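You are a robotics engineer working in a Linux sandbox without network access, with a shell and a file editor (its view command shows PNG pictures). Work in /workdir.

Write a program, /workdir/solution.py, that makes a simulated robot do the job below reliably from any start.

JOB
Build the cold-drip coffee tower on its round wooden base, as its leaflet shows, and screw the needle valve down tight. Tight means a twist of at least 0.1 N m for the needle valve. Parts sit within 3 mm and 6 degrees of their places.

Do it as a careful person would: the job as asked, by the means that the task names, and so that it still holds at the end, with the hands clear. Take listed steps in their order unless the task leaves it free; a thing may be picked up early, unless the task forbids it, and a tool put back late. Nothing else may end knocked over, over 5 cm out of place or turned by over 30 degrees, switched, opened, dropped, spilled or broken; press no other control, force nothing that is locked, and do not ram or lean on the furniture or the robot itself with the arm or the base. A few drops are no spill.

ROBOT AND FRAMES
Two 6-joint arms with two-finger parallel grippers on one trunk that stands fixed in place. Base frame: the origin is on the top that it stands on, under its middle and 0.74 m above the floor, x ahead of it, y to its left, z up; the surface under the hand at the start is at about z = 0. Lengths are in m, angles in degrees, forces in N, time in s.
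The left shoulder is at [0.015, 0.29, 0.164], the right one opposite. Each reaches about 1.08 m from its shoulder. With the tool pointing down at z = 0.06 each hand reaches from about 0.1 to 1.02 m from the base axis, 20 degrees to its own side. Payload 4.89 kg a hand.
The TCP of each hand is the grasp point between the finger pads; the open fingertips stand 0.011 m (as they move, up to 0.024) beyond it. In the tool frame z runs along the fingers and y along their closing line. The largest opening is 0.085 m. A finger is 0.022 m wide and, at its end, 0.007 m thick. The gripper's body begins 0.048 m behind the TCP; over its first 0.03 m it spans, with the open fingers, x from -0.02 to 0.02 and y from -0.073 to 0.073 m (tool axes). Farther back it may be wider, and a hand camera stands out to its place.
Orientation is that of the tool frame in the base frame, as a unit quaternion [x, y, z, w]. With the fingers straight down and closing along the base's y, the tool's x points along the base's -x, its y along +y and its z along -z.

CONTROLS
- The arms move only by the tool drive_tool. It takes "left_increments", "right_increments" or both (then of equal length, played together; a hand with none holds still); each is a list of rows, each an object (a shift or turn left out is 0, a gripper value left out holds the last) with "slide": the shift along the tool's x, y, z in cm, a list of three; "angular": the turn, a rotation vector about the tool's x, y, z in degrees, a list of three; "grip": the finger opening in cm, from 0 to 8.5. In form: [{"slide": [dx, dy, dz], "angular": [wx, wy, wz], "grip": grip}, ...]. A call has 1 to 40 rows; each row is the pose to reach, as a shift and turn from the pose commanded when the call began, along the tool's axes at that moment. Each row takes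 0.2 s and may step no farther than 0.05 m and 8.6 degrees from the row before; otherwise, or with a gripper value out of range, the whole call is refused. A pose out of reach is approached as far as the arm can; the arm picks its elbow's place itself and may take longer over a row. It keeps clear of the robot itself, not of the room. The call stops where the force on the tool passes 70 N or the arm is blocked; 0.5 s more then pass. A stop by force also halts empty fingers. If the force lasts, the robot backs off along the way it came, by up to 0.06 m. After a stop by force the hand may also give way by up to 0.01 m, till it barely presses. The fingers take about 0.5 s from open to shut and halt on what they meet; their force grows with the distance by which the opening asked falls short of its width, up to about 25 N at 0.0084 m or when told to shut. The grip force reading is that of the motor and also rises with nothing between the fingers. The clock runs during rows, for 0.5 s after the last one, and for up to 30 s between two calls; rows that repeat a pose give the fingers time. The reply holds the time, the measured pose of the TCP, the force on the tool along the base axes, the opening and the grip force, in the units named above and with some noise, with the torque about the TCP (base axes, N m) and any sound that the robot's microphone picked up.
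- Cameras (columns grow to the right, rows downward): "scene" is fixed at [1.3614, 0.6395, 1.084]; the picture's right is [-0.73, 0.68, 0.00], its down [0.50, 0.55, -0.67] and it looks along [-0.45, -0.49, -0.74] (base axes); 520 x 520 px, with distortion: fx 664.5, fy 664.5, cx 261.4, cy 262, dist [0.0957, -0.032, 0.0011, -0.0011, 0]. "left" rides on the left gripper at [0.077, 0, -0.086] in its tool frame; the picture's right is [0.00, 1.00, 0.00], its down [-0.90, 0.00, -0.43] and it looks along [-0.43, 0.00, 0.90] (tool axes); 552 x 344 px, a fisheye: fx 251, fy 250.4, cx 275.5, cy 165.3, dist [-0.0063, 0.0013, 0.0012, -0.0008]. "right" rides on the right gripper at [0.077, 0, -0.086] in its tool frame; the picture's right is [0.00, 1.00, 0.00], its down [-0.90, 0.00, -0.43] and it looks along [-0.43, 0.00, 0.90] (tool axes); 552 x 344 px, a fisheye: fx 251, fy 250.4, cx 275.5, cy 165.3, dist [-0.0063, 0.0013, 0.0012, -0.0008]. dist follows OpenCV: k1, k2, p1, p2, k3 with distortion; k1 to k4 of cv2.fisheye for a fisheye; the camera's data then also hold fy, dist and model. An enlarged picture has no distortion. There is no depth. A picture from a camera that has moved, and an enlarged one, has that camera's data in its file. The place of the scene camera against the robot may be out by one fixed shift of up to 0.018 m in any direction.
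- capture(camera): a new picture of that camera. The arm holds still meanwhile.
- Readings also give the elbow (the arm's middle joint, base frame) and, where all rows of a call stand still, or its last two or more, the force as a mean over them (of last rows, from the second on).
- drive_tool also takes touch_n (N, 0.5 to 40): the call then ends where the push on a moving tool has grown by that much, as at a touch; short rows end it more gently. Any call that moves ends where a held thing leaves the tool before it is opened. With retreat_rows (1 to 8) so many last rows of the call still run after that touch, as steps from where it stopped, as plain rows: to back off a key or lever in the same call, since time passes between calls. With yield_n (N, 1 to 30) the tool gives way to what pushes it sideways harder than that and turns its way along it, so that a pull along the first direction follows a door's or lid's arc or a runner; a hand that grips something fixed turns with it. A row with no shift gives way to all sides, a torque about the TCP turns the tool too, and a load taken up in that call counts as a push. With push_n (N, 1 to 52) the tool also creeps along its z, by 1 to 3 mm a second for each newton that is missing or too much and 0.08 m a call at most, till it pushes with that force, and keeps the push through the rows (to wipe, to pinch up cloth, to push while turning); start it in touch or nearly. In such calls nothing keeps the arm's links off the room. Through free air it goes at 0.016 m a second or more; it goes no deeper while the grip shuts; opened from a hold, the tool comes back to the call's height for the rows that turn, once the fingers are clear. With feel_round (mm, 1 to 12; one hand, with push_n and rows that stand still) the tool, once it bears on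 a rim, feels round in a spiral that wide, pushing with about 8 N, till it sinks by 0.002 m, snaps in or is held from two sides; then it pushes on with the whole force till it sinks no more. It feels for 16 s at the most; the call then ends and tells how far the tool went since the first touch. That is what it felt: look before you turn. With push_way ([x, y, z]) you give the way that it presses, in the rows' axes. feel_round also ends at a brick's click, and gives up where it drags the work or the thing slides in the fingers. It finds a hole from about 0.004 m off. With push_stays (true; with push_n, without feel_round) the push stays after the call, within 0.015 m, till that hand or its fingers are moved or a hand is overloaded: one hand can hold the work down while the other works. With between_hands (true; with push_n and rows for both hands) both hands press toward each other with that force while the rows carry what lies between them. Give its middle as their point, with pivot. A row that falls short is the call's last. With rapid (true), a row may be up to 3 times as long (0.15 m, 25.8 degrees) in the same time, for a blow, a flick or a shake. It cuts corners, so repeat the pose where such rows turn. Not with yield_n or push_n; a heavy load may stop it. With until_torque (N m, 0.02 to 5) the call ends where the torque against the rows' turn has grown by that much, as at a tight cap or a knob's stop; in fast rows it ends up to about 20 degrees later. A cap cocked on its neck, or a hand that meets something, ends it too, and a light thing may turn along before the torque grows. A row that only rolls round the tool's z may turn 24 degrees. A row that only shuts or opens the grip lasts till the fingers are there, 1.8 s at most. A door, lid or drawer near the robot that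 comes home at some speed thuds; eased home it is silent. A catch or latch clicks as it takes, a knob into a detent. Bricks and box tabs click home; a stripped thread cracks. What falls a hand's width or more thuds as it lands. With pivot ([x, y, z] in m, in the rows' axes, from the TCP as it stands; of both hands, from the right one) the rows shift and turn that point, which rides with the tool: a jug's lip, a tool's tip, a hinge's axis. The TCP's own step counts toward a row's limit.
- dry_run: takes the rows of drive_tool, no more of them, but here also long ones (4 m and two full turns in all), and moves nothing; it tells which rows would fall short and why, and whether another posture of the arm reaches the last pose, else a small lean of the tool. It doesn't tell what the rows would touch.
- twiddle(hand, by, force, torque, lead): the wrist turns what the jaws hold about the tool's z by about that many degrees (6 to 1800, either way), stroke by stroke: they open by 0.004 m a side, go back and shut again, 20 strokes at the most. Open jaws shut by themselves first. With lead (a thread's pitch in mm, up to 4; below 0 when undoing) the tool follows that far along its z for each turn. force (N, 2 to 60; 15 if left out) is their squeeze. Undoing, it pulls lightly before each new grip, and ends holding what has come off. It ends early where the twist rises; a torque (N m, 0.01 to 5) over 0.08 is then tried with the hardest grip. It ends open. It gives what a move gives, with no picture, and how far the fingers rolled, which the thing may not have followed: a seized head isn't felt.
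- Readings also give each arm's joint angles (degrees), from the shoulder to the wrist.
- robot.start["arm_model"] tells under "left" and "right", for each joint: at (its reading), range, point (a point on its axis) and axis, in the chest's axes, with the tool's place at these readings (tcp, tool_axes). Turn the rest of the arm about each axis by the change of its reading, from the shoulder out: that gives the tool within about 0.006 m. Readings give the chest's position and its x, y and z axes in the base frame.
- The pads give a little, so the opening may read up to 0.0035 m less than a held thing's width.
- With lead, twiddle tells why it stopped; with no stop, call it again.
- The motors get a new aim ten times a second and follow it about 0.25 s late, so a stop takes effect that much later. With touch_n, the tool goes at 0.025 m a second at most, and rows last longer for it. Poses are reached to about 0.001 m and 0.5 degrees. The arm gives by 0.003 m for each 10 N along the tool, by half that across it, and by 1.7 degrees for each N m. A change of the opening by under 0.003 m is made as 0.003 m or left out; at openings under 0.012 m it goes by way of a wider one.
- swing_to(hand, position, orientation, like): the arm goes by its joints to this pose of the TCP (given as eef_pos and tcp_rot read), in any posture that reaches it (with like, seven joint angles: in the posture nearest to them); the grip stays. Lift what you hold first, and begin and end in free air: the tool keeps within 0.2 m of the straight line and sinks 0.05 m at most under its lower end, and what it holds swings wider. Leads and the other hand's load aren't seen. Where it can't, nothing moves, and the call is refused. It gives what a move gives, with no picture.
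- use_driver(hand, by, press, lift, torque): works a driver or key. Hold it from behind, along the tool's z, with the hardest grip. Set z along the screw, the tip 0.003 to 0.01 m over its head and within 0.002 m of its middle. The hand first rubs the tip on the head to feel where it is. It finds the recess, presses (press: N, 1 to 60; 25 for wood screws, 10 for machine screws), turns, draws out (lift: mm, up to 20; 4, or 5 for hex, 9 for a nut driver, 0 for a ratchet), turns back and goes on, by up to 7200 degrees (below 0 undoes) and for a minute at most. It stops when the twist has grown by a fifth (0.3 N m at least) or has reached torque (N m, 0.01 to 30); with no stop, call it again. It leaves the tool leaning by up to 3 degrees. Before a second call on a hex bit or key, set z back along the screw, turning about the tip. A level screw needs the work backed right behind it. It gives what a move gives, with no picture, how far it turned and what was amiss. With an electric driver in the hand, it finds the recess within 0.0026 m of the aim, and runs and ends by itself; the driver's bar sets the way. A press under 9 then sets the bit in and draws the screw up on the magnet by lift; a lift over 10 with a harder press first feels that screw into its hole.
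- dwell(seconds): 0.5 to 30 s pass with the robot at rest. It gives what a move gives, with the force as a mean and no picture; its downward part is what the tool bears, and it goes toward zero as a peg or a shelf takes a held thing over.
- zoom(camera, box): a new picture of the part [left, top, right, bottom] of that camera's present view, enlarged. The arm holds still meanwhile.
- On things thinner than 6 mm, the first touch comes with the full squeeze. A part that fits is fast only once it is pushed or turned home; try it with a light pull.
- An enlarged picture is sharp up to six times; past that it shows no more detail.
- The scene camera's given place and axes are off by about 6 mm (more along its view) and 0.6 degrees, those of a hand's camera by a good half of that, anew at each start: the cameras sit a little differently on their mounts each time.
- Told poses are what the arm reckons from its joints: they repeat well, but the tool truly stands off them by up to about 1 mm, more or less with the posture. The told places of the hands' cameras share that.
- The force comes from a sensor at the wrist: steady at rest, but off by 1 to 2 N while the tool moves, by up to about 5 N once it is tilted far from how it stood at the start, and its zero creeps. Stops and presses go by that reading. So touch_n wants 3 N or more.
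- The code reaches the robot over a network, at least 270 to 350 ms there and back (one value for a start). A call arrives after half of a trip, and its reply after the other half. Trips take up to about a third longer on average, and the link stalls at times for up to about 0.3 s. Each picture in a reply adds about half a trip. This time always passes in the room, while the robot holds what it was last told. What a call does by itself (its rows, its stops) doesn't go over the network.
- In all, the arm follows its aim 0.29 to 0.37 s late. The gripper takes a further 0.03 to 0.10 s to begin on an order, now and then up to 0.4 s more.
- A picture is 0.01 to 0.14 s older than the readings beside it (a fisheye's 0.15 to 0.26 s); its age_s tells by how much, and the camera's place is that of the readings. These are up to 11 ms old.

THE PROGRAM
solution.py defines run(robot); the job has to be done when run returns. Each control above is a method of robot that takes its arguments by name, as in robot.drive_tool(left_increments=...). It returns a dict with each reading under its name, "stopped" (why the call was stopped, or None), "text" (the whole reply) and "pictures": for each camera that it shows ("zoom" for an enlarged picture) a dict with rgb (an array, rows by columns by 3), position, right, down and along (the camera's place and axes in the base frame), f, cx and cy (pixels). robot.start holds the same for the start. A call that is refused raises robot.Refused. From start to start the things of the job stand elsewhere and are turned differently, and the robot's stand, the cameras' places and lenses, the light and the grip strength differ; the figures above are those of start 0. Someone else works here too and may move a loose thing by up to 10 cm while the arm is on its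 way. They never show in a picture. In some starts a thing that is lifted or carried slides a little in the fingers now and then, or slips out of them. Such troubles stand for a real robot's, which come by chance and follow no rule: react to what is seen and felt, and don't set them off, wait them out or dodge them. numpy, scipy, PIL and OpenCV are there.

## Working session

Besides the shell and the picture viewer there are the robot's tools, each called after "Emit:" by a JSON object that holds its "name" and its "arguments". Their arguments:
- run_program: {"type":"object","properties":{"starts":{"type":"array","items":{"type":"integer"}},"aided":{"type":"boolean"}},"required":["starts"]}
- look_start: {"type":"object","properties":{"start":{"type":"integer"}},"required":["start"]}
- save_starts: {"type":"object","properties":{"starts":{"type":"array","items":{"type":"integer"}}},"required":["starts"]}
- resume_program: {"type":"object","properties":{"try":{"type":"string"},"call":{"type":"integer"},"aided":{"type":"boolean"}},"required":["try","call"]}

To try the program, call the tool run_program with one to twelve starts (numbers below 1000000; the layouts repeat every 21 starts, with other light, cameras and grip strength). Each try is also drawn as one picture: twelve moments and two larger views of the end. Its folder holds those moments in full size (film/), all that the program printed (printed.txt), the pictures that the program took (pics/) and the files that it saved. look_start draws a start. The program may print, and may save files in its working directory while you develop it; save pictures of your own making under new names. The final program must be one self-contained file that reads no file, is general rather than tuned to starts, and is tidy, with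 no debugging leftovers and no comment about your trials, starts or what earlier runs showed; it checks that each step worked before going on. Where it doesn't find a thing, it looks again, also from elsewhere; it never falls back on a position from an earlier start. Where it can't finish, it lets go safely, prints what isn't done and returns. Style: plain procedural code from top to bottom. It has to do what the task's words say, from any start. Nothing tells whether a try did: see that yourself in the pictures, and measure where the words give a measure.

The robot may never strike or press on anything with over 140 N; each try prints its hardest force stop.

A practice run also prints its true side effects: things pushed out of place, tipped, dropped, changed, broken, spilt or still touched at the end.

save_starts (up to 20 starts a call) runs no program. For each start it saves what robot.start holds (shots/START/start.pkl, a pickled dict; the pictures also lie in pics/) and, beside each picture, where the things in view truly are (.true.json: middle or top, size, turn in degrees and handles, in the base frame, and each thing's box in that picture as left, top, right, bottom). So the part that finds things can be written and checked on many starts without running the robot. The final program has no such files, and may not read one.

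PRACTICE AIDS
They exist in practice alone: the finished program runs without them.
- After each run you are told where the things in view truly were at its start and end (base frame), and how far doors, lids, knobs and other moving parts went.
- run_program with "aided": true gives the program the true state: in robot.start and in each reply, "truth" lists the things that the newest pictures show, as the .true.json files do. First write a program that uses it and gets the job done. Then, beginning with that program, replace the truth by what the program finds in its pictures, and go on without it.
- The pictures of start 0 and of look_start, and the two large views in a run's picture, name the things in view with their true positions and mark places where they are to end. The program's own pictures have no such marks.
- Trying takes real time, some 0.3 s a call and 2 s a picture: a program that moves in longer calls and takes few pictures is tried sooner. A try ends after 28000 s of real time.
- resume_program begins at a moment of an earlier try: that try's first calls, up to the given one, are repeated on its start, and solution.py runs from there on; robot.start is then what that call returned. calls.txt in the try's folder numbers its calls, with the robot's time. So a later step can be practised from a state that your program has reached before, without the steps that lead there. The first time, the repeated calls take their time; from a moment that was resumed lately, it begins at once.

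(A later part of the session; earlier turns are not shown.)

```bash
cd /workdir; cat src/f_sight.py src/g_look.py
```

```text
# ---------------------------------------------------------------- seeing

CAMERA_AXES = np.array([[0.0, 1.0, 0.0], [-0.902, 0.0, -0.4317], [-0.4317, 0.0, 0.902]]).T
SLOPE_UNITS = 64


def develop(shot, hand=None, pose=None, opening=None):
    """A picture with its camera and its colour gradients."""
    smooth = cv2.GaussianBlur(shot["rgb"].astype(np.float32), (0, 0), 1.0)
    picture = {"rgb": np.uint8(smooth + 0.5), "hand": hand, "tool": pose, "opening": opening, "f": shot["f"], "centre": np.array([shot["cx"], shot["cy"]]),
               "told": (np.array(shot["position"]), np.array([shot["right"], shot["down"], shot["along"]]).T),
               "slopes": [np.int16(cv2.Sobel(smooth, -1, *way) * SLOPE_UNITS / 8) for way in ((1, 0), (0, 1))]}
    picture["eye"], picture["axes"] = picture["told"]
    return picture


def remount(picture, mount):
    """Correct a picture's camera by a shift and a turn in the camera's own axes."""
    eye, axes = picture["told"]
    picture["eye"], picture["axes"] = eye + axes @ mount[:3], axes @ Rotation.from_rotvec(mount[3:]).as_matrix()


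def pixels(picture, points):
    seen = (points - picture["eye"]) @ picture["axes"]
    return picture["f"] * seen[..., :2] / np.maximum(seen[..., 2:], 0.01) + picture["centre"]


def in_frame(picture, uv, margin=3):
    (height, width), u, v = picture["rgb"].shape[:2], uv[..., 0], uv[..., 1]
    return (u > margin) & (v > margin) & (u < width - margin - 1) & (v < height - margin - 1)


def on_level(picture, uv, height):
    """Where the rays through these pixels meet a level plane."""
    rays = np.concatenate([(uv - picture["centre"]) / picture["f"], np.ones_like(uv[..., :1])], -1) @ picture["axes"].T
    return picture["eye"] + rays * (height - picture["eye"][2]) / np.minimum(rays[..., 2:], -0.1)


def sample(image, uv):
    """An image's values at a table of pixel places."""
    return np.float32(cv2.remap(image, uv.astype(np.float32), None, cv2.INTER_LINEAR, borderMode=cv2.BORDER_REPLICATE))


def leaflet_outline(spacing):
    """Points and directions along the border of a leaflet's face."""
    corners = np.array([[0, -1, 1], [0, 1, 1], [1, 1, 0], [1, -1, 0]]) * [LEAFLET_LEAN, RADIUS["leaflet"], LEAFLET_HEIGHT]
    count = int(0.3 / spacing)
    sides = np.repeat(np.roll(corners, -1, 0) - corners, count, 0)
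    points = np.repeat(corners, count, 0) + sides * np.tile(np.linspace(0.03, 0.97, count), 4)[:, None]
    return points, sides / np.linalg.norm(sides, axis=1)[:, None]


def outline(thing, eye, spacing):
    """Points and directions along a thing's edges as seen from the eye, all in the thing's own frame."""
    kind = thing["kind"]
    if kind == "leaflet":
        return leaflet_outline(spacing)
    profile, points, ways = np.array(PROFILES[kind]) * MM, [], []
    rises, off_axis, bearing = np.roll(profile, -1, 0) - profile, max(np.hypot(*eye[:2]), 1e-6), np.arctan2(eye[1], eye[0])

    def circle(r):
        return np.linspace(0, 2 * np.pi, int(np.clip(2 * np.pi * np.sqrt(r * 0.012) / spacing, 6, 200)), endpoint=False)

    def add_arc(x, y, r, z, a):
        points.append(np.c_[x + r * np.cos(a), y + r * np.sin(a), z + 0 * a])
        ways.append(np.c_[-np.sin(a), np.cos(a), 0 * a])

    for x, y, _ in HOLES if thing.get("holes") else []:
        add_arc(x, y, HOLE_RADIUS, HEIGHT[kind] - 0.0007, circle(HOLE_RADIUS))
    for k, ((r, z), before, after) in enumerate(zip(profile, np.roll(rises, 1, 0), rises)):
        if r == 0:
            continue
        a = circle(r)
        facing = [rise[1] * (off_axis * np.cos(a - bearing) - r) > rise[0] * (eye[2] - z) for rise in (before, after)]
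        if k in CREASES[kind]:
            add_arc(0, 0, r, z, a)
        elif before[0] * after[1] > before[1] * after[0]:
            add_arc(0, 0, r, z, a[facing[0] != facing[1]])
        cosine = (r + after[0] / after[1] * (eye[2] - z)) / off_axis if after[1] > 0.002 else 1
        if abs(cosine) < 1:
            count = int(np.hypot(*after) * off_axis / np.linalg.norm(eye) / spacing + 0.5)
            radii, heights = ((r, z) + after * (np.arange(count)[:, None] + 0.5) / max(count, 1)).T
            for a in bearing + np.arccos(cosine) * np.array([-1, 1]):
                points.append(np.c_[radii * np.cos(a), radii * np.sin(a), heights])
                ways.append(np.tile([after[0] * np.cos(a), after[0] * np.sin(a), after[1]] / np.hypot(*after), (count, 1)))
    points, ways = np.vstack(points), np.vstack(ways)
    toward = (eye - points) / np.linalg.norm(eye - points, axis=1)[:, None]
    rays = points[:, None] + toward[:, None] * np.geomspace(0.0015, 0.11, 28)[:, None]
    shown = thing_gap({"kind": kind, "foot": np.zeros(3), "axes": np.eye(3)}, rays).min(1) > -0.0006
    return points[shown], ways[shown]


def hidden(picture, points, others):
    """Which points lie behind the camera's own hand or behind other things."""
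    toward = picture["eye"] - points
    toward /= np.linalg.norm(toward, axis=1)[:, None]
    behind = np.zeros(len(points), bool)
    if picture["hand"]:
        balls = gripper_balls(picture["opening"])
        balls = balls[(balls[:, 2] > -0.085) & (balls[:, 3] > 0)]
        middles = (balls[:, :3] @ picture["tool"][1].T + picture["tool"][0])[None] - points[:, None]
        along = np.maximum(np.einsum("nki,ni->nk", middles, toward), 0)
        behind = (np.linalg.norm(middles - along[..., None] * toward[:, None], axis=-1) < balls[:, 3] + 0.001).any(1)
    for other in others:
        height, radius = (other["block"][2], np.hypot(*other["block"][:2]) / 2) if "block" in other else (HEIGHT[other["kind"]], RADIUS[other["kind"]])
        middle, size = other["foot"] + other["axes"][:, 2] * height / 2, np.hypot(radius, height / 2)
        along = ((middle - points) * toward).sum(1)
        near = (np.linalg.norm(middle - points - along[:, None] * toward, axis=1) < size) & (along > -size) & ~behind
        if near.any():
            steps = np.maximum(along[near, None] + np.linspace(-size, size, 48), 0.002)
            behind[near] = thing_gap(other, points[near, None] + steps[..., None] * toward[near, None]).min(1) < 0.0002
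    return behind


def seen_edges(picture, thing, others=(), count=6.0):
    """The points of a part's edges that show in a picture (in the part's frame), their pixels and their normals."""
    spacing = count * np.linalg.norm(picture["eye"] - thing["foot"]) / picture["f"]
    own, ways = outline(thing, (picture["eye"] - thing["foot"]) @ thing["axes"], max(min(spacing, RADIUS[thing["kind"]] / 6), 0.0008))
    points = own @ thing["axes"].T + thing["foot"]
    uv = pixels(picture, points)
    along = pixels(picture, points + 0.0005 * ways @ thing["axes"].T) - uv
    shown = in_frame(picture, uv) & ~hidden(picture, points, others)
    normals = along[:, ::-1] * [1, -1] / np.maximum(np.linalg.norm(along, axis=1), 1e-9)[:, None]
    return own[shown], uv[shown], normals[shown], shown.mean()


def edge_strengths(picture, uv, normals, reach):
    """How clearly an edge crosses each normal at each pixel along it, and by what fraction of a pixel it lies off."""
    places = uv[:, None] + normals[:, None] * np.arange(-reach - 1, reach + 2)[:, None]
    sideways = 1.5 * normals[:, None, ::-1] * [1, -1]
    du, dv = (sum(sample(slope, places + k * sideways) for k in (-1, 0, 1)) / (3 * SLOPE_UNITS) for slope in picture["slopes"])
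    nu, nv = normals[:, 0, None, None], normals[:, 1, None, None]
    across, along = np.linalg.norm(du * nu + dv * nv, axis=-1), np.linalg.norm(du * nv - dv * nu, axis=-1)
    before, here, after = across[:, :-2], across[:, 1:-1], across[:, 2:]
    clear = np.maximum(here - 1.5 * along[:, 1:-1], 0) * (here > before) * (here >= after)
    return clear**2 / (clear**2 + 3.0**2) * (0.7 + 0.3 * clear / (clear + 15)), 0.5 * (after - before) / np.maximum(2 * here - before - after, 1e-6)


def middle_of(thing):
    return thing["foot"] + thing["axes"][:, 2] * HEIGHT[thing["kind"]] / 2


def shifted(thing, change):
    """A part moved by a shift and by a turn about its middle."""
    half = np.array([0, 0, HEIGHT[thing["kind"]] / 2])
    axes = Rotation.from_rotvec(change[3:]).as_matrix() @ thing["axes"]
    return {**thing, "foot": thing["foot"] + thing["axes"] @ half + change[:3] - axes @ half, "axes": axes}


def fit(picture, thing, freedom, others=()):
    """The pose in which a part's edges agree best with a picture. The rows of freedom are its likely changes of pose.
    The result also tells the share of the edges that agree and the share that is in view."""
    random, state, width = np.random.default_rng(0), np.zeros(len(freedom)), 1.0
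    near = max(1.2, 0.0004 * picture["f"] / np.linalg.norm(picture["eye"] - middle_of(thing)))
    for search in (True, True, False, False):
        guess = shifted(thing, state @ freedom)
        own, uv, normals, in_view = seen_edges(picture, guess, others)
        if len(uv) < 12:
            return {**thing, "agree": 0.0, "in_view": 0.0, "matches": None}
        moved = [shifted(thing, (state + 0.01 * unit) @ freedom) for unit in np.eye(len(freedom))]
        slopes = np.array([((pixels(picture, own @ m["axes"].T + m["foot"]) - uv) * normals).sum(1) / 0.01 for m in moved])
        sway = np.sqrt((slopes**2).sum(0).mean())
        reach = int(np.clip(4 * sway * width, 5, 90)) if search else int(3.5 * near)
        strengths, fractions = edge_strengths(picture, uv, normals, reach)
        rows, steps = np.arange(len(uv)), np.arange(-reach, reach + 1)
        if search:
            change, spread = np.zeros(len(state)), np.eye(len(state)) * (1.3 * width)**2
            for blur in np.geomspace(max(0.2 * sway * width, near), near, 5):
                bell = -0.5 * (np.arange(-int(1.5 * blur), int(1.5 * blur) + 1)[None] / blur)**2
                table = np.pad(ndimage.grey_dilation(strengths, structure=bell, mode="constant").clip(0), ((0, 0), (1, 1)))
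                tries = np.vstack([change, random.multivariate_normal(change, spread, 1500)])
                columns = np.clip((tries @ slopes + reach + 1.5).astype(int), 0, 2 * reach + 2)
                merit = table[rows, columns].mean(1) - 0.004 * ((state + tries)**2).sum(1)
                best = tries[np.argsort(-merit)[:40]]
                change, spread = best[0], 1.5 * (best - best[0]).T @ (best - best[0]) / 40
            state, width = state + change, max(0.25, np.sqrt(np.trace(spread)))
        else:
            nearest = (strengths * np.exp(-0.5 * (steps / near / 1.25)**2)).argmax(1)
            offsets, trust = steps[nearest] + fractions[rows, nearest].clip(-0.5, 0.5), strengths[rows, nearest]
            change = np.zeros(len(state))
            for _ in range(4):
                weights = trust * np.exp(-0.5 * ((offsets - change @ slopes) / near)**2)
                change = np.linalg.solve(slopes * weights @ slopes.T + 6 * np.eye(len(state)), slopes * weights @ offsets - 6 * state)
            state = state + change
    matches = (own, uv + normals * offsets[:, None], normals, weights)
    return {**shifted(thing, state @ freedom), "agree": weights.mean(), "in_view": in_view, "matches": matches}


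def loose(flat=0.0, up=0.0, tilt=0.0, spin=0.0):
    """Freedom to shift (mm) and to turn (degrees) in the base frame."""
    amounts = np.array([flat * MM, flat * MM, up * MM, *np.radians([tilt, tilt, spin])])
    return np.diag(amounts)[amounts > 0]


def edge_maps(picture, blur):
    """For eight directions: how near each pixel lies to a clear edge with that normal, in hundredths."""
    du, dv = np.float32(picture["slopes"]) / SLOPE_UNITS
    a, b = (du * du - dv * dv).sum(-1), 2 * (du * dv).sum(-1)
    size, angle = np.hypot(a, b), np.arctan2(b, a) / 2
    grid, step = np.stack(np.meshgrid(*map(np.arange, size.shape[::-1])), -1), np.stack([np.cos(angle), np.sin(angle)], -1)
    clear = size / (size + 3.0**2) * (size >= sample(size, grid + step)) * (size >= sample(size, grid - step))
    maps = []
    for k in range(8):
        fitting = (clear * np.maximum(np.cos(2 * angle - k * np.pi / 4), 0)**2).astype(np.float32)
        spread = [share * cv2.dilate(fitting, cv2.getStructuringElement(cv2.MORPH_ELLIPSE, (2 * round(far * blur) + 1,) * 2))
                  for far, share in ((0.5, 1.0), (1.0, 0.65), (1.5, 0.3))]
        spread = np.max(spread, 0)
        maps.append(np.pad(spread - 0.7 * cv2.blur(spread, (int(12 * blur),) * 2), 1, constant_values=0.1))
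    return np.int8(np.round(100 * np.array(maps)))


def scan(picture, model, places, step):
    """How well a part's edges would agree with a picture at each of many places of its foot."""
    if "maps" not in picture:
        picture["maps"] = edge_maps(picture, step * picture["f"] / np.linalg.norm(picture["eye"] - places.mean(0)))
    scores, limits = np.zeros(len(places)), np.array(picture["maps"].shape[:0:-1]) - 1
    _, tiles = np.unique((places[:, :2] // max(0.07, RADIUS[model["kind"]])) @ [1, 100], return_inverse=True)
    for tile in range(tiles.max(initial=-1) + 1):
        members = np.flatnonzero(tiles == tile)
        middle = places[members].mean(0)
        points, ways = outline(model, (picture["eye"] - middle) @ model["axes"], RADIUS[model["kind"]]**0.5 / 40)
        keep = np.linspace(0, len(points) - 1, min(len(points), 48)).astype(int)
        points, ways = points[keep] @ model["axes"].T, ways[keep] @ model["axes"].T
        along = pixels(picture, middle + points + 0.0005 * ways) - pixels(picture, middle + points)
        bins = np.round(np.arctan2(along[:, 1], along[:, 0]) / np.pi * 8 + 4).astype(int) % 8
        feet, points = (np.float32(v @ picture["axes"]).T for v in (places[members] - picture["eye"], points))
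        scale = np.float32(picture["f"]) / (feet[2, :, None] + points[2])
        u, v = (((feet[k, :, None] + points[k]) * scale + float(picture["centre"][k] + 1.5)).clip(0, int(limits[k])).astype(np.int32) for k in (0, 1))
        scores[members] = picture["maps"][bins, v, u].mean(1) / 100
    return scores


def peaks(places, scores, apart, count):
    """The best places, no two of them close together."""
    found, scores = [], scores.copy()
    while len(found) < count and scores.max(initial=0) > 0.15:
        found.append(scores.argmax())
        scores[np.linalg.norm(places - places[found[-1]], axis=1) < apart] = 0
    return found


def look(job, hand, target, radius):
    """An enlarged picture from a hand's camera, round a point."""
    lens, (p, axes) = job["robot"].start["pictures"][hand], tcp(job, hand)
    seen = (target - p - axes @ CAMERA_IN_TOOL) @ axes @ CAMERA_AXES
    off_axis = np.hypot(*seen[:2]) + 1e-9
    middle = lens["f"] * np.arctan2(off_axis, seen[2]) * seen[:2] / off_axis + [lens["cx"], lens["cy"]]
    size = np.array(lens["rgb"].shape[1::-1])
    half = np.clip(lens["f"] * np.arctan(radius / np.linalg.norm(seen)), 40, [215, size[1] / 2])
    middle = np.clip(middle, half, size - half)
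    reply = ask(job, "zoom", camera=hand, box=[*(middle - half).tolist(), *(middle + half).tolist()])
    picture = develop(reply["pictures"]["zoom"], hand, tcp(job, hand), job["now"][hand + "_grip_width"])
    remount(picture, job["mount"][hand])
    return picture
```

```bash
cd /workdir; cat src/h_find.py src/i_plan.py src/j_survey.py
```

```text
# ---------------------------------------------------------------- finding things

WORK_AREA = np.array([[0.6, -0.62], [1.12, 0.78]])
STEP = 0.0025


def colour_at(picture, points):
    """The logarithms of brightness, red over green and green over blue, at a table of points."""
    uv = pixels(picture, points)
    red, green, blue = np.moveaxis(np.concatenate([sample(picture["rgb"], uv[k:k + 30000]) for k in range(0, len(uv), 30000)]) + 8, -1, 0)
    return np.log(np.stack([(red + green + blue) / 3, red / green, green / blue], -1))


def grid_over(area, step, height=0.0):
    x, y = np.meshgrid(np.arange(area[0][0], area[1][0], step), np.arange(area[0][1], area[1][1], step), indexing="ij")
    return np.stack([x, y, np.full(x.shape, height)], -1)


def table_colour(picture):
    """The colour of the table in a picture."""
    if "table" not in picture:
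        ground = on_level(picture, grid_over([[0, 0], picture["rgb"].shape[1::-1]], 12)[..., :2], 0.0).reshape(-1, 3)
        inside = (ground[:, 0] > 0.67) & (ground[:, 0] < 1.02)
        colours = colour_at(picture, ground[inside if inside.sum() > 100 else slice(None), None])[:, 0]
        greyness = abs(colours[:, 1:]).sum(1) + (colours[:, 0] < 4.2)
        picture["table"] = np.median(colours[greyness < max(0.25, np.percentile(greyness, 20))], 0)
    return picture["table"]


def has_colour(picture, model, places):
    """At which places of its foot a part's colour would be where the picture shows it."""
    (r, z), limits = COLOURS[model["kind"]]
    around = np.arange(7) * 2 * np.pi / 7
    spots = np.c_[r * np.cos(around), r * np.sin(around), z + 0 * around] * MM @ model["axes"].T
    colours = colour_at(picture, places[:, None] + spots) - table_colour(picture)
    return ((colours > np.array(limits)[:, 0]) & (colours < np.array(limits)[:, 1])).all(-1).sum(1) >= 4


def score_map(pictures, model, grid, step, slack=0):
    """For each place of a grid, how well the pictures that show it agree with the model standing there."""
    total, views = np.zeros(grid.shape[:2]), np.zeros(grid.shape[:2])
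    for picture in pictures:
        places = grid[1::3, 1::3]
        rise = HEIGHT[model["kind"]] * model["axes"][:, 2]
        shown = in_frame(picture, pixels(picture, places + 0.2 * rise), 12) & in_frame(picture, pixels(picture, places + 0.9 * rise), 12)
        likely, scores = shown.copy(), np.zeros(total.shape)
        if shown.any() and model["kind"] in COLOURS:
            likely[shown] = has_colour(picture, model, places[shown])
        shown, likely = (cv2.resize(np.uint8(m), total.shape[::-1], interpolation=cv2.INTER_NEAREST) > 0
                         for m in (shown, shown & ndimage.binary_dilation(likely)))
        if likely.any():
            scores[likely] = scan(picture, model, grid[likely], step).clip(0)
            total += (ndimage.maximum_filter(scores, 1 + 2 * slack) if slack else scores)**2
        views += shown
    return np.sqrt(total / (views + 0.3))


def hole_turn(picture, thing):
    """A ring or the base, turned so that its holes lie on the dark spots."""
    turns = np.arange(0, 120, 1.5)
    angles = np.radians(turns[:, None, None] + np.array([0, 120, 240])[:, None] + [0, 0, 0, -2.5, 2.5])
    out = np.array([0.051, 0.054, 0.057, 0.054, 0.054])
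    points = np.stack([out * np.cos(angles), out * np.sin(angles), 0.02 + 0 * angles], -1).reshape(len(turns), -1, 3) + thing["foot"]
    brightness = colour_at(picture, points)[..., 0]
    brightness = np.where(in_frame(picture, pixels(picture, points)), brightness, np.median(brightness))
    return {**thing, "axes": turned(turns[brightness.mean(1).argmin()]), "holes": True}


def fit_all(pictures, thing, freedom, others=()):
    """A thing's fits in the pictures that show most of it, best first."""
    found = []
    for picture in pictures:
        if in_frame(picture, pixels(picture, thing["foot"] + thing["axes"][:, 2] * HEIGHT[thing["kind"]] / 2), 15):
            found.append({**fit(picture, thing, freedom, others), "picture": picture})
    return sorted((f for f in found if f["in_view"] > 0.55), key=lambda f: -f["agree"] * f["in_view"])


def overlap(a, b):
    """How far two things reach into each other, seen from above."""
    return RADIUS[a["kind"]] + RADIUS[b["kind"]] - np.linalg.norm(middle_of(a)[:2] - middle_of(b)[:2])


def lying_axes(kind, heading):
    """The axes of a part that lies with its top toward the heading."""
    return Rotation.from_euler("ZY", [heading, 90 - LYING[kind][1]], degrees=True).as_matrix()


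def rests(kind, fallen):
    """The ways in which a part can rest on the table, each as the height of its foot and its axes."""
    ways = [(0.0, np.eye(3))]
    if fallen and kind in LYING:
        ways += [(LYING[kind][0], lying_axes(kind, a)) for a in np.arange(90, 270 if kind == "post" else 450, 0.3 / HEIGHT[kind])]
    return ways


def find_parts(pictures, wanted, area, known=(), slack=0, fallen=False):
    """Parts on the table, at most so many of each kind as are wanted."""
    grid, guesses, found = grid_over(area, STEP), [], []
    places = grid.reshape(-1, 3)
    for kind, count in wanted.items():
        ways = rests(kind, fallen)
        offsets = [[0, 0, height] - axes[:, 2] * [1, 1, 0] * HEIGHT[kind] / 2 for height, axes in ways]
        scores = np.array([score_map(pictures, {"kind": kind, "axes": axes}, grid + offset, STEP, slack).ravel() for (_, axes), offset in zip(ways, offsets)])
        for k in peaks(places, scores.max(0), max(RADIUS[kind], 0.016), count + 3):
            for way in {0, scores[:, k].argmax()}:
                guess = {"kind": kind, "foot": places[k] + offsets[way], "axes": ways[way][1]}
                fits = fit_all(pictures, guess, loose(1.5 + 1.5 * slack, 0.5 * slack, 0, 5 * (ways[way][0] > 0)), known)[:3]
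                if fits and fits[0]["agree"] > LEAST[kind]:
                    guesses.append((np.mean([f["agree"] for f in fits]) + scores[way, k] - 2 * LEAST[kind], fits[0]))
    for _, guess in sorted(guesses, key=lambda g: -g[0]):
        if sum(t["kind"] == guess["kind"] for t in found) < wanted[guess["kind"]] and all(overlap(guess, t) < 0.005 + 0.003 * slack for t in [*found, *known]):
            thing = {key: guess[key] for key in ("kind", "foot", "axes")}
            found.append(hole_turn(guess["picture"], thing) if thing["kind"] in ("base", "ring") else thing)
    return found


def find_rack(pictures, area):
    """The rack, and the posts and the needle that stand in it."""
    grid = grid_over(area, STEP)
    maps = {kind: score_map(pictures, {"kind": kind, "axes": np.eye(3)}, grid + [0, 0, z], STEP, 1) for kind, _, _, z in RACK_PLACES[-2:]}
    best = (0.0, None, None)
    for turn in np.arange(0, 360, 1.0):
        total = sum(np.roll(maps[kind], -np.round(turned(turn)[:2, :2] @ [x, y] / STEP).astype(int), (0, 1)) for kind, x, y, _ in RACK_PLACES)
        best = max(best, (total.max() / len(RACK_PLACES), turn, total.argmax()), key=lambda b: b[0])
    if best[0] < 0.27:
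        return None, []
    rack = {"foot": grid.reshape(-1, 3)[best[2]], "axes": turned(best[1]), "block": RACK}
    return rack, [{"kind": kind, "foot": rack["foot"] + rack["axes"] @ place, "axes": np.eye(3)} for kind, *place in RACK_PLACES]


def calibrate(job, pictures, things, slack):
    """Correct both cameras' mounts and the things' places so that all pictures agree."""
    sights = [(k, f) for k, thing in enumerate(things) for f in
              fit_all(pictures, thing, loose(slack, slack / 3, 0, 1.5 * ("holes" in thing)), [t for t in things + job["blocks"] if t is not thing])
              if f["agree"] > LEAST[thing["kind"]]]
    trust = np.r_[[0.004] * 3, [0.008] * 3]

    def misfit(x):
        for picture in pictures:
            remount(picture, x[:6] if picture["hand"] == "left" else x[6:12])
        errors = [x[:6] / trust, x[6:12] / trust, x[12:] / 0.05]
        for k, sight in sights:
            (own, uv, normals, weights), (dx, dy) = sight["matches"], x[12 + 2 * k:14 + 2 * k]
            points = own @ sight["axes"].T + things[k]["foot"] + [dx, dy, 0]
            errors.append(((pixels(sight["picture"], points) - uv) * normals).sum(1) * np.sqrt(weights * 40 / weights.sum()))
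        return np.concatenate(errors)

    x = least_squares(misfit, np.r_[job["mount"]["left"], job["mount"]["right"], np.zeros(2 * len(things))], loss="soft_l1", x_scale=MM, ftol=1e-4).x
    misfit(x)
    job["mount"] = {"left": x[:6], "right": x[6:12]}
    for k, thing in enumerate(things):
        thing["foot"] = thing["foot"] + [*x[12 + 2 * k:14 + 2 * k], 0]


def find_leaflets(pictures):
    """The standing leaflets along the near side of the work area."""
    grid, guesses, found = grid_over([[0.38, -0.95], [0.72, 1.05]], 0.005), [], []
    places = grid.reshape(-1, 3)
    for facings in (np.arange(-8, 9, 2), np.arange(172, 189, 2)):
        scores = np.array([score_map(pictures, {"kind": "leaflet", "axes": turned(a)}, grid, 0.005).ravel() for a in facings])
        for k in peaks(places, scores.max(0), 0.04, 12):
            guess = {"kind": "leaflet", "foot": places[k], "axes": turned(facings[scores[:, k].argmax()])}
            fits = fit_all(pictures, guess, loose(4, 0, 0, 1.5))
            if fits and fits[0]["agree"] > 0.3:
                guesses.append((sum(f["agree"] for f in fits) / (len(fits) + 0.3), fits[0]))
    for merit, best in sorted(guesses, key=lambda g: -g[0]):
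        if merit > 0.25 and all(abs(best["foot"][1] - other["foot"][1]) > 0.38 for other in found):
            found.append({key: best[key] for key in ("kind", "foot", "axes")})
    return found


def find_fences(pictures, things):
    """Blocks over the other things on the table, on either side of the job's parts."""
    grid, fences = grid_over([[0.7, -1.0], [1.0, 1.1]], 0.005), []
    shown = np.array([in_frame(picture, pixels(picture, grid)) for picture in pictures])
    strange = np.array([(abs(colour_at(picture, grid) - table_colour(picture)) > [0.4, 0.12, 0.15]).any(-1) for picture in pictures])
    taken = grid[0, ((strange & shown).sum(0) >= 0.6 * shown.sum(0)).sum(0) >= 3, 1]
    for side in (-1, 1):
        span = max(side * t["foot"][1] for t in things) + 0.1
        edge = min(side * taken[side * taken > span], default=span)
        fences.append({"foot": np.array([0.9, side * (edge + 0.3), 0]), "axes": np.eye(3), "block": (0.6, 0.6, 0.2)})
    return fences

# ---------------------------------------------------------------- choosing grasps

LEANS, DEPTHS = (a.ravel() for a in np.meshgrid(np.arange(-120, 121, 5.0), [0, 1]))
GAPS = (0.014, 0.007)


def grasps_for(kind):
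    """Tool poses in a part's own frame that pinch it, for each lean of the fingers from its axis, deep or shallow."""
    width, covered, lowest, spare = np.array(GRIPS[kind]) * MM
    axes, slant = tool_axes(0.0, LEANS), np.radians(abs(LEANS))
    aside, beyond = np.clip(LEANS / 45, -1, 1) * 0.007, np.clip(abs(LEANS) / 30 - 1.5, 0, 1) * 0.005
    height = np.maximum(covered + beyond, lowest + (0.011 - abs(aside)) * np.sin(slant) + beyond * np.cos(slant)) + DEPTHS * spare
    pinch = np.c_[0 * height, np.full(len(height), 0.0442 * (kind == "ring")), height]
    return pinch - np.einsum("nij,nj->ni", axes, np.c_[aside, 0 * aside, fingertip(width) - beyond]), axes


def lies(thing):
    return thing["axes"][2, 2] < 0.7


def spins(thing):
    """The turns about a part's axis from which it can be held."""
    if lies(thing):
        return np.degrees(np.arctan2(thing["axes"][2, 1], thing["axes"][2, 0])) + np.array([0, 180])
    return np.arange(0, 360, 10.0)


def poses_round(thing, grasps, turns):
    """The tool poses, by grasp and turn, of grasps that are turned about the part's axis."""
    axes = thing["axes"] @ Rotation.from_euler("z", np.reshape(turns, (-1, 1)), degrees=True).as_matrix()
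    return thing["foot"] + np.einsum("tij,gj->gti", axes, np.reshape(grasps[0], (-1, 3))), axes @ np.reshape(grasps[1], (-1, 1, 3, 3))


def ease(job, hand, places, axes, opening, shifts, skip=()):
    """How comfortably a hand stands in these poses when shifted in these ways: 1 at best, and 0 or less where it cannot."""
    shape, places, axes = places.shape[:-1], places.reshape(-1, 3), axes.reshape(-1, 3, 3)
    merit, balls = np.where(axes[:, 2, 2] < -0.15, 1.0, -1.0), gripper_balls(opening)
    for shift in shifts:
        merit[np.isnan(joints_for(hand, places + shift, axes)).any(1)] = -1
    for shift in shifts:
        alive = np.flatnonzero(merit > 0)
        if len(alive):
            q = joints_for(hand, places[alive] + shift, axes[alive])
            arm, near, table = clearances(job, hand, q, balls, skip)
            joints = np.min([q[:, 2] - 12, (q[:, 4] - 13) / 2, (167 - q[:, 4]) / 2, (174 - abs(q[:, 5])) / 0.8], 0)
            merit[alive] = np.min([merit[alive], (arm - 0.004) / 0.02, (near - 0.0007) / 0.005, (table - 0.0007) / 0.001, joints / 16], 0)
    for failed_hand, p, failed_axes in job["shunned"]:
        merit[(failed_hand == hand) & (np.linalg.norm((places - p)[:, :2], axis=1) < 0.04) & (angle_between(axes, failed_axes) < 20)] *= 0.6
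    steep = np.degrees(np.arccos(axes[:, 2] @ CAMERA_IN_TOOL / np.linalg.norm(CAMERA_IN_TOOL)))
    return (merit * np.interp(steep, [45, 80, 130], [1, 0.55, 0.1])).reshape(shape)


def lift_for(thing):
    """How far to lift a part straight up before it may go anywhere."""
    return 0.035 + 0.02 * (thing["foot"][2] > 0.003 and not lies(thing))


def taking_merits(job, hand, thing, pose, gap, wanted=slice(None)):
    """By grasp and turn: how well a hand can take a part that rests in this pose, or put it down so."""
    places, axes = poses_round(pose, [g[wanted] for g in grasps_for(thing["kind"])], spins(pose))
    merits = np.full((len(LEANS), places.shape[1]), -1.0)
    merits[wanted] = ease(job, hand, places, axes, GRIPS[thing["kind"]][0] * MM + gap, np.outer([0, 1, 0.5], lift_for(pose) * UP), [thing])
    return merits * (1 - 0.15 * (gap < max(GAPS)))


def setting_merits(job, hand, thing, seat, grasps, turns):
    """By grasp and turn: how well a hand can bring a part to its seat, and from how far above to let it slide home."""
    places, axes = poses_round(seat, grasps, turns)
    shorts = np.array(SHORTS.get(seat["kind"], [0])) * MM
    merits = np.array([(1 - 15 * short) * ease(job, hand, places, axes, GRIPS[seat["kind"]][0] * MM + 0.006,
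                                              np.outer([short, seat["depth"] + 0.014, (short + seat["depth"]) / 2 + 0.007], UP), [thing])
                       for short in shorts])
    return merits.max(0), shorts[merits.argmax(0)]


def seat_merits(job, thing, seat):
    """For each hand, by grasp and by the turn at which it takes the part: how well it can then set it in its seat."""
    merits = {}
    for hand in SIDE:
        table = setting_merits(job, hand, thing, seat, grasps_for(seat["kind"]), spins(seat))[0]
        merits[hand] = np.tile(table.reshape(len(LEANS), 3, -1).max(1), 3) if "holes" in seat else table.max(1, keepdims=True)
    return merits


def plan_grasp(job, thing, after=None, pose=None):
    """The best way to take a part, given how well each grasp serves afterwards; its merit is 0 if there is none."""
    pose, best = pose or thing, {"merit": 0.0}
    worth = ((1 - 0.3 * DEPTHS) * np.interp(abs(LEANS + 4), [0, 60, 125], [1, 0.75, 0.6]))[:, None]
    for hand in SIDE:
        later = np.ones_like(worth) if after is None else after[hand]
        for gap in GAPS:
            wanted = (later * worth).max(1) * (1 - 0.15 * (gap < max(GAPS))) > best["merit"]
            if wanted.any():
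                merits = np.minimum(taking_merits(job, hand, thing, pose, gap, wanted), later) * worth
                grasp, turn = np.unravel_index(merits.argmax(), merits.shape)
                if merits.max() > best["merit"]:
                    best = {"merit": merits.max(), "hand": hand, "number": grasp, "grasp": [g[grasp] for g in grasps_for(thing["kind"])],
                            "turn": spins(pose)[turn], "opening": GRIPS[thing["kind"]][0] * MM + gap}
    return best


def seats_of(base):
    """Where each part of the tower belongs, in the order of the leaflet."""
    seats = []
    holes = sorted(HOLES @ base["axes"].T, key=lambda hole: -hole[0])
    for number, (kind, height, depth) in enumerate(STEPS):
        nth = STEPS[:number].count((kind, height, depth))
        seat = {"kind": kind, "foot": base["foot"] + [0, 0, height * MM], "axes": base["axes"], "depth": depth * MM}
        if kind in ("post", "finial"):
            seat["foot"] = seat["foot"] + holes[nth]
        if kind == "ring":
            seat["holes"] = True
        seats.append(seat)
    return seats

# ---------------------------------------------------------------- the first look round

def park(job, hand):
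    """Take a hand out of the other's way."""
    if np.linalg.norm(tcp(job, hand)[0] - parking(hand)[0]) > 0.01:
        travel(job, hand, *parking(hand))


def survey(job):
    """Find the leaflets and all parts, and learn how the hands' cameras sit."""
    job["blocks"] = [{"foot": np.array([0.8, 0, 0]), "axes": np.eye(3), "block": (0.8, 2.4, 0.27)}]
    for hand in SIDE:
        slide(job, hand, tcp(job, hand)[0] * [1, 1, 0] + 0.42 * UP)
    low, high = [], []
    for hand, low_places, high_places in (("right", (-0.08, -0.2, -0.35), (-0.15, -0.45, -0.75)), ("left", (0.1, 0.3, 0.5), (0.75, 0.45, 0.15))):
        park(job, OTHER[hand])
        for y, (x, heading, lean) in zip(low_places, ((0.76, -115, -12), (0.78, 0, 3), (0.77, 150, -12))):
            travel(job, hand, np.array([x, y, 0.37]), tool_axes(heading * SIDE[hand], lean), grip=0.085)
            low += [look(job, hand, np.array([ahead, y + aside, 0]), 0.16) for ahead in (0.75, 0.96) for aside in (-0.12, 0.12)]
        for y in high_places:
            travel(job, hand, np.array([0.55, y, 0.53]), tool_axes(0, -5))
            high.append(look(job, hand, np.array([0.55, y, 0.15]), 0.4))
    job["blocks"] = []
    marks = find_parts(low, {kind: COUNTS[kind] for kind in ("base", "ring", "funnel", "filter", "lid", "chamber")}, WORK_AREA, slack=2)
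    for slack in (5, 1.5):
        calibrate(job, low, marks, slack)
    rack, things = find_rack(low, WORK_AREA)
    if rack is None:
        raise Trouble("the rack is not in sight")
    job["blocks"] = [rack]
    things += find_parts(low, {kind: count for kind, count in COUNTS.items() if kind != "finial"}, WORK_AREA, things)
    things += find_parts(low, {"finial": COUNTS["finial"]}, WORK_AREA, things, fallen=True)
    calibrate(job, low, things, 1.0)
    for picture in high:
        remount(picture, job["mount"][picture["hand"]])
    job["things"], job["leaflets"], job["fences"] = things, find_leaflets(high), find_fences(low, things)
    job["built"] = [t for t in things if t["kind"] == "base"]
    return low


def learn_mounts(job, pictures):
    """Close looks at the base from several sides show exactly how each camera sits."""
    base = job["built"][0]
    headings, leans = (a.ravel() for a in np.meshgrid(np.arange(0, 360, 10.0), np.arange(-60, 21, 5.0)))
    axes = tool_axes(headings, leans)
    places = base["foot"] + 0.085 * UP - 0.02 * axes[:, :, 0]
    for hand in ("left", "right"):
        park(job, OTHER[hand])
        merit = ease(job, hand, places, axes, 0.085, [0 * UP, -0.02 * UP]) - 0.006 * abs(leans + 10)
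        chosen = []
        while len(chosen) < 3 and merit.max() > 0:
            chosen.append(merit.argmax())
            merit[angle_between(axes, axes[chosen[-1]]) < 85] = 0
        for k in sorted(chosen, key=lambda k: joints_for(hand, places[k], axes[k])[0, 5]):
            travel(job, hand, places[k], axes[k])
            pictures = pictures + [look(job, hand, middle_of(base), 0.085)]
    for slack in (1.5, 0.5):
        calibrate(job, pictures, job["things"], slack)
    for picture in pictures[-6:]:
        note("cal", base, {**fit(picture, base, loose(2, 2, 0, 1.5), others_than(job, base)), "picture": picture})
```

```bash
cd /workdir; cat src/k_act.py src/m_screw.py src/n_build.py
```

```text
# ---------------------------------------------------------------- watching the parts

def note(*words):
    pass


def others_than(job, thing):
    return [t for t in job["things"] + job["blocks"] if t is not thing and not t.get("lost")]


def move_to(thing, pose):
    thing["foot"], thing["axes"] = pose["foot"].copy(), pose["axes"]


def inspect(job, hand, thing, freedom, target=None, wider=()):
    """A close look at a thing, and its fit; wider searches are taken only where they agree clearly better."""
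    kind, others = thing["kind"], others_than(job, thing)
    picture = look(job, hand, middle_of(thing) if target is None else target, max(RADIUS[kind], 0.4 * HEIGHT[kind]) + 0.022)
    starts = [shifted(thing, np.radians([0, 0, 0, 0, 0, spin])) for spin in (range(-8, 9, 2) if "holes" in thing else [0])]
    seen = max((fit(picture, start, freedom, others) for start in starts), key=lambda f: f["agree"])
    for factor in wider:
        rough = fit(picture, thing, freedom * factor, others)
        if rough["agree"] > seen["agree"] + 0.03:
            seen = max(seen, fit(picture, rough, freedom, others), key=lambda f: f["agree"])
    return {**seen, "there": seen["agree"] > 0.9 * LEAST[kind] and seen["in_view"] > 0.2, "picture": picture}


def view_from_above(job, target, taken):
    """A wide picture round a point of the table, from another side than those already taken; None if there is no way."""
    headings, leans, aways = (a.ravel() for a in np.meshgrid(np.arange(0, 360, 15.0), np.arange(-50, 31, 10.0), [0.27, 0.35, 0.45]))
    axes = tool_axes(headings, leans)
    sights = axes @ [-0.2, 0, 0.98]
    places = target - aways[:, None] * sights - axes @ CAMERA_IN_TOOL
    worth = -sights[:, 2] - aways
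    for picture in taken:
        worth = worth * np.minimum(np.linalg.norm(target - aways[:, None] * sights - picture["eye"], axis=1) / 0.2, 1)
    merits = np.array([ease(job, hand, places, axes, 0.085, [0 * UP, -0.04 * UP]) * worth.clip(0) for hand in SIDE])
    side, best = np.unravel_index(merits.argmax(), merits.shape)
    hand = list(SIDE)[side]
    try:
        park(job, OTHER[hand])
        travel(job, hand, places[best], axes[best], grip=0.085 if job["held"][hand] is None else None)
    except Trouble:
        return None
    return look(job, hand, target, 0.15)


def find_again(job, thing):
    """Look for a part that is not where it was: first close by, then all over the table."""
    thing["lost"] = True
    kind, last, known = thing["kind"], middle_of(thing) * [1, 1, 0], [t for t in others_than(job, thing) if "kind" in t and not is_held(job, t)]
    low, high = sorted(fence["foot"][1] - np.sign(fence["foot"][1]) * fence["block"][1] / 2 for fence in job["fences"])
    all_over = [np.array([x, y, 0]) for y in np.arange(low + 0.1, high, 0.19) for x in (0.74, 0.94)]
    pictures = []
    for targets, area in (([last] * 2, last[:2] + [[-0.13], [0.13]]), ([last] * 2, last[:2] + [[-0.16], [0.16]]), (all_over, WORK_AREA), (all_over, WORK_AREA)):
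        for target in targets:
            picture = view_from_above(job, target, [p for p in pictures if p["target"] is target])
            pictures += [{**picture, "target": target}] if picture else []
        found = [f for f in fit_all(pictures, thing, loose(2), known)[:1] if f["agree"] > 1.1 * LEAST[kind]]
        found = found or find_parts(pictures, {kind: 1}, area, known, fallen=True)
        note("search", kind, len(pictures), found[0]["foot"] * 1000 if found else None, found[0]["axes"][:, 2] if found else None)
        if found:
            move_to(thing, found[0])
            thing["lost"] = False
            return
    raise Trouble(f"the {kind} cannot be found")


def sight(job, hand, thing):
    """Take a close look at a resting part and correct its place; tells whether it was about there, or had to be looked for."""
    freedom = loose(2, 1, 1.0 * (thing["kind"] == "needle"), 3 * lies(thing) + 1.5 * ("holes" in thing))
    seen = inspect(job, hand, thing, freedom, wider=[2.5])
    note("look", thing, seen)
    if not seen["there"]:
        find_again(job, thing)
        return False
    seen["foot"][2] = thing["foot"][2]
    moved = np.linalg.norm(seen["foot"] - thing["foot"])
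    move_to(thing, seen)
    return moved < 0.006


def check_hold(job, hand):
    """See how the part sits in the fingers; tells whether it sits about as it did."""
    thing, (p, axes) = job["held"][hand], tcp(job, hand)
    freedom = np.zeros((5, 6))
    freedom[:3, :3], freedom[3:, 3:] = axes.T * np.array([[1.5], [1.0], [1.5]]) * MM, axes.T[:2] * np.radians([[0.5], [2]])
    if "holes" in thing:
        freedom = np.vstack([freedom, loose(spin=1.5)])
    seen = inspect(job, hand, thing, freedom, wider=[2.5, 5])
    note("hold", thing, seen)
    if not seen["there"]:
        return True
    slid = np.linalg.norm(seen["foot"] - thing["foot"]) > 0.005 or angle_between(seen["axes"], thing["axes"]) > 6
    move_to(thing, seen)
    thing["in_hand"] = axes.T @ (seen["foot"] - p), axes.T @ seen["axes"]
    return not slid


def measure_seat(job, hand, seat):
    """Look at what a part is to stand on, and correct its seat by that."""
    for support in seat["on"]:
        target = support["foot"] + HEIGHT[support["kind"]] * UP * (0.9 if support["kind"] == "post" else 0.7)
        seen = inspect(job, hand, support, loose(2, 1, 0, 1.5 * ("holes" in support)), target)
        note("seat", support, seen)
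        if seen["there"]:
            move_to(support, {**seen, "foot": support["foot"] + (seen["foot"] - support["foot"]) * [0.7, 0.7, 0]})
        elif len(job["built"]) == 1 and seen["in_view"] > 0.2:
            support["lost"] = True
            raise Trouble("the base is not where it was")
    if len(seat["on"]) == 3:
        feet = np.array([post["foot"] for post in seat["on"]])
        spokes = (feet - feet.mean(0)) @ [1, 1j, 0]
        seat["foot"][:2], seat["axes"] = feet.mean(0)[:2], turned(np.angle((spokes**3).sum(), deg=True) / 3)
    elif seat["on"]:
        support = seat["on"][0]
        holes = support["foot"] + (HOLES if seat["kind"] in ("post", "finial") else np.zeros((1, 3))) @ support["axes"].T
        seat["foot"][:2] = holes[np.linalg.norm((holes - seat["foot"])[:, :2], axis=1).argmin(), :2]


# ---------------------------------------------------------------- taking and setting down

NUDGES = np.array([[0, 0, 0], [0, 0, 0], [1.5, 0, 0], [-1.5, 0, 0], [0, 1.5, 0], [0, -1.5, 0]]) * MM


def grasp_of(thing):
    """The tool's pose in the frame of the part that it holds."""
    place, axes = thing["in_hand"]
    return -axes.T @ place, axes.T


def pose_on(thing, grasp, turn):
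    places, axes = poses_round(thing, grasp, turn)
    return places[0, 0], axes[0, 0]


def as_seat(kind, pose):
    """A resting pose as a seat to set a part down in."""
    return {"kind": kind, "foot": pose["foot"].copy(), "axes": pose["axes"], "depth": 0.02, "on": []}


def take(job, thing, plan):
    """Pinch a part as planned and lift it."""
    hand, kind, lift = plan["hand"], thing["kind"], lift_for(thing) * UP
    note("plan", "take", kind, {**plan, "lean": LEANS[plan["number"]], "shallow": DEPTHS[plan["number"]]})
    park(job, OTHER[hand])
    p, axes = pose_on(thing, plan["grasp"], plan["turn"])
    travel(job, hand, p + lift, axes, grip=plan["opening"])
    if not sight(job, hand, thing):
        raise Trouble(f"the {kind} has moved")
    p, axes = pose_on(thing, plan["grasp"], plan["turn"])
    slide(job, hand, p + 0.85 * lift, axes)
    if slide(job, hand, p, step=0.005, touch_n=5)["stopped"] and tcp(job, hand)[0][2] > p[2] + 0.002:
        slide(job, hand, p + lift)
        raise Trouble(f"the fingers met something over the {kind}")
    set_grip(job, hand, 0)
    if abs(job["now"][hand + "_grip_width"] - GRIPS[kind][0] * MM) > 0.004:
        set_grip(job, hand, plan["opening"])
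        slide(job, hand, p + lift, step=0.012)
        raise Trouble(f"the fingers have missed the {kind}")
    p, axes = tcp(job, hand)
    thing["in_hand"] = axes.T @ (thing["foot"] - p) * [1, kind == "ring", 1], axes.T @ thing["axes"]
    if not (lies(thing) and kind == "needle"):
        thing["home"] = as_seat(kind, thing)
    job["held"][hand] = thing
    slide(job, hand, job["aim"][hand][0] + lift, step=0.012)


def over_seat(job, hand, seat):
    """The tool pose, nearest in turn to the present one, that has the held part in its seat."""
    (places,), (axes,) = poses_round(seat, grasp_of(job["held"][hand]), np.arange(0, 360, 120 if "holes" in seat else 0.25))
    nearest = angle_between(axes, job["aim"][hand][1]).argmin()
    return places[nearest], axes[nearest]


def hover(job, hand, thing, grasp, seat, rise=0.0, grip=None):
    """Take a hand over a seat in the best turn for its grasp; tells how far over the seat it is to let go."""
    turns = np.arange(0, 360, 120) if "holes" in seat else spins(seat)
    (merits,), (shorts,) = setting_merits(job, hand, thing, seat, grasp, turns)
    (places,), (axes,) = poses_round(seat, grasp, turns)
    best = (merits * (1 - 0.0003 * angle_between(axes, job["aim"][hand][1]))).argmax()
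    if merits[best] <= 0:
        raise Trouble(f"the {hand} hand cannot bring the {seat['kind']} to its place")
    park(job, OTHER[hand])
    travel(job, hand, places[best] + (seat["depth"] + 0.014 + rise) * UP, axes[best], grip)
    return shorts[best]


def bring_home(job, hand, seat):
    """Lower a held part into its seat till it is home."""
    thing, depth = job["held"][hand], seat["depth"]
    for nudge in NUDGES:
        short = hover(job, hand, thing, grasp_of(thing), seat)
        if not check_hold(job, hand):
            continue
        measure_seat(job, hand, seat)
        p, axes = over_seat(job, hand, seat)
        slide(job, hand, p + nudge + (depth + 0.008) * UP, axes)
        slide(job, hand, p + nudge + (depth + 0.003) * UP, rest=1)
        for _ in range(3):
            slide(job, hand, p + nudge + (short or -0.003) * UP, step=0.0015, touch_n=4)
            left = tcp(job, hand)[0][2] - p[2] - short
            if left < 0.002:
                break
        note("short", (tcp(job, hand)[0] - p) * 1000, short)
        if left < 0.003:
            return
        slide(job, hand, p + nudge + (depth + 0.014) * UP, step=0.008)
    raise Trouble(f"the {seat['kind']} does not go home")


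def let_go(job, hand, seat):
    """Open the fingers, draw the hand off, and see that the part stays in its seat."""
    thing, job["held"][hand] = job["held"][hand], None
    top = job["aim"][hand][0] + (seat["foot"][2] - thing["foot"][2] + max(seat["depth"] + 0.014, 0.03)) * UP
    set_grip(job, hand, job["now"][hand + "_grip_width"] + 0.007)
    move_to(thing, {**seat, "axes": thing["axes"] if lies(seat) else turned(np.degrees(np.arctan2(*thing["axes"][1::-1, 0])))})
    slide(job, hand, top, step=0.012)
    seen = inspect(job, hand, thing, loose(1.5, 1.5, 2, 1.5 * ("holes" in thing)), wider=[3])
    note("done", thing, seen)
    off = seen["foot"] - seat["foot"]
    if not seen["there"]:
        thing["lost"] = True
    elif np.linalg.norm(off) > 0.006 or seen["axes"][:, 2] @ seat["axes"][:, 2] < np.cos(np.radians(6)):
        move_to(thing, seen)
    else:
        return
    raise Trouble(f"the {seat['kind']} has not stayed in its place")


def set_down(job, hand, seat):
    bring_home(job, hand, seat)
    let_go(job, hand, seat)

# ---------------------------------------------------------------- the needle valve

def screw_down(job, hand, seat):
    note("plan", "screw")
    raise SystemExit

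# ---------------------------------------------------------------- the job

# What each kind of part stands on, unless that is the base, and on how many of them.
SUPPORTS = {"funnel": ("carafe", 1), "post": ("ring", 1), "ring": ("post", 3), "chamber": ("ring", 1), "filter": ("chamber", 1),
            "sieve": ("chamber", 1), "finial": ("ring", 1), "vessel": ("ring", 1), "lid": ("vessel", 1), "needle": ("lid", 1)}


def put_back(job, hand):
    """Set what a hand holds down where it came from, or else on a free spot."""
    thing = job["held"][hand]
    check_hold(job, hand)
    for seat in [thing["home"]] + resting_seats(job, thing):
        if setting_merits(job, hand, thing, seat, grasp_of(thing), spins(seat))[0].max() > 0.02:
            return set_down(job, hand, seat)
    raise Trouble(f"there is no place to put the {thing['kind']} down")


def persist(job, action, *arguments):
    """Do something; after trouble, empty the hands, find what is lost, and try again in another way."""
    for tries_left in range(7, -1, -1):
        try:
            for hand in SIDE:
                if job["held"][hand] is not None:
                    put_back(job, hand)
            for thing in job["things"]:
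                if thing.get("lost"):
                    find_again(job, thing)
            return action(job, *arguments)
        except Trouble as trouble:
            note("TROUBLE", trouble)
            job["shunned"].append(job["goal"])
            if not tries_left:
                raise


def build_step(job, number):
    """Set the part of one step of the leaflet in its seat."""
    seat = seats_of(job["built"][0])[number]
    kind, count = SUPPORTS.get(seat["kind"], ("base", 1))
    seat["on"] = [t for t in job["built"] if t["kind"] == kind][-count:] or job["built"][:1]
    after, parts = seat_merits(job, None, seat), loose_parts(job, seat["kind"])
    plan, thing = max(((plan_grasp(job, t, after), t) for t in parts), key=lambda option: option[0]["merit"])
    if plan["merit"] < GOOD:
        thing = thing if plan["merit"] > 0 else max(parts, key=lambda t: plan_grasp(job, t)["merit"])
        bring_near(job, thing, number, True)
        plan = plan_grasp(job, thing, seat_merits(job, thing, seat))
    if plan["merit"] <= 0:
        raise Trouble(f"the {seat['kind']} is out of reach")
    hand = plan["hand"]
    if seat["kind"] == "ring":
        hover(job, hand, thing, pose_on({"foot": np.zeros(3), "axes": np.eye(3)}, plan["grasp"], plan["turn"]), seat, 0.01, 0.085)
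        measure_seat(job, hand, seat)
    take(job, thing, plan)
    bring_home(job, hand, seat)
    if seat["kind"] == "needle":
        screw_down(job, hand, seat)
    let_go(job, hand, seat)
    job["built"].append(thing)


def stage(job):
    """Before the tower stands in the way, bring near what could not be taken later."""
    for thing in sorted(loose_parts(job), key=lambda t: t["foot"][0]):
        if thing["kind"] not in ("post", "needle"):
            persist(job, bring_near, thing, step_of(job, thing), False)
    persist(job, bring_base_near)


def build(job):
    for number in range(len(job["built"]) - 1, len(STEPS)):
        persist(job, build_step, number)


def new_job(robot):
    job = {"robot": robot, "now": dict(robot.start), "held": {hand: None for hand in SIDE}, "mount": {hand: np.zeros(6) for hand in SIDE},
           "things": [], "blocks": [], "fences": [], "leaflets": [], "built": [], "shunned": [], "goal": None}
    job["aim"] = {hand: tcp(job, hand) for hand in SIDE}
    return job
```

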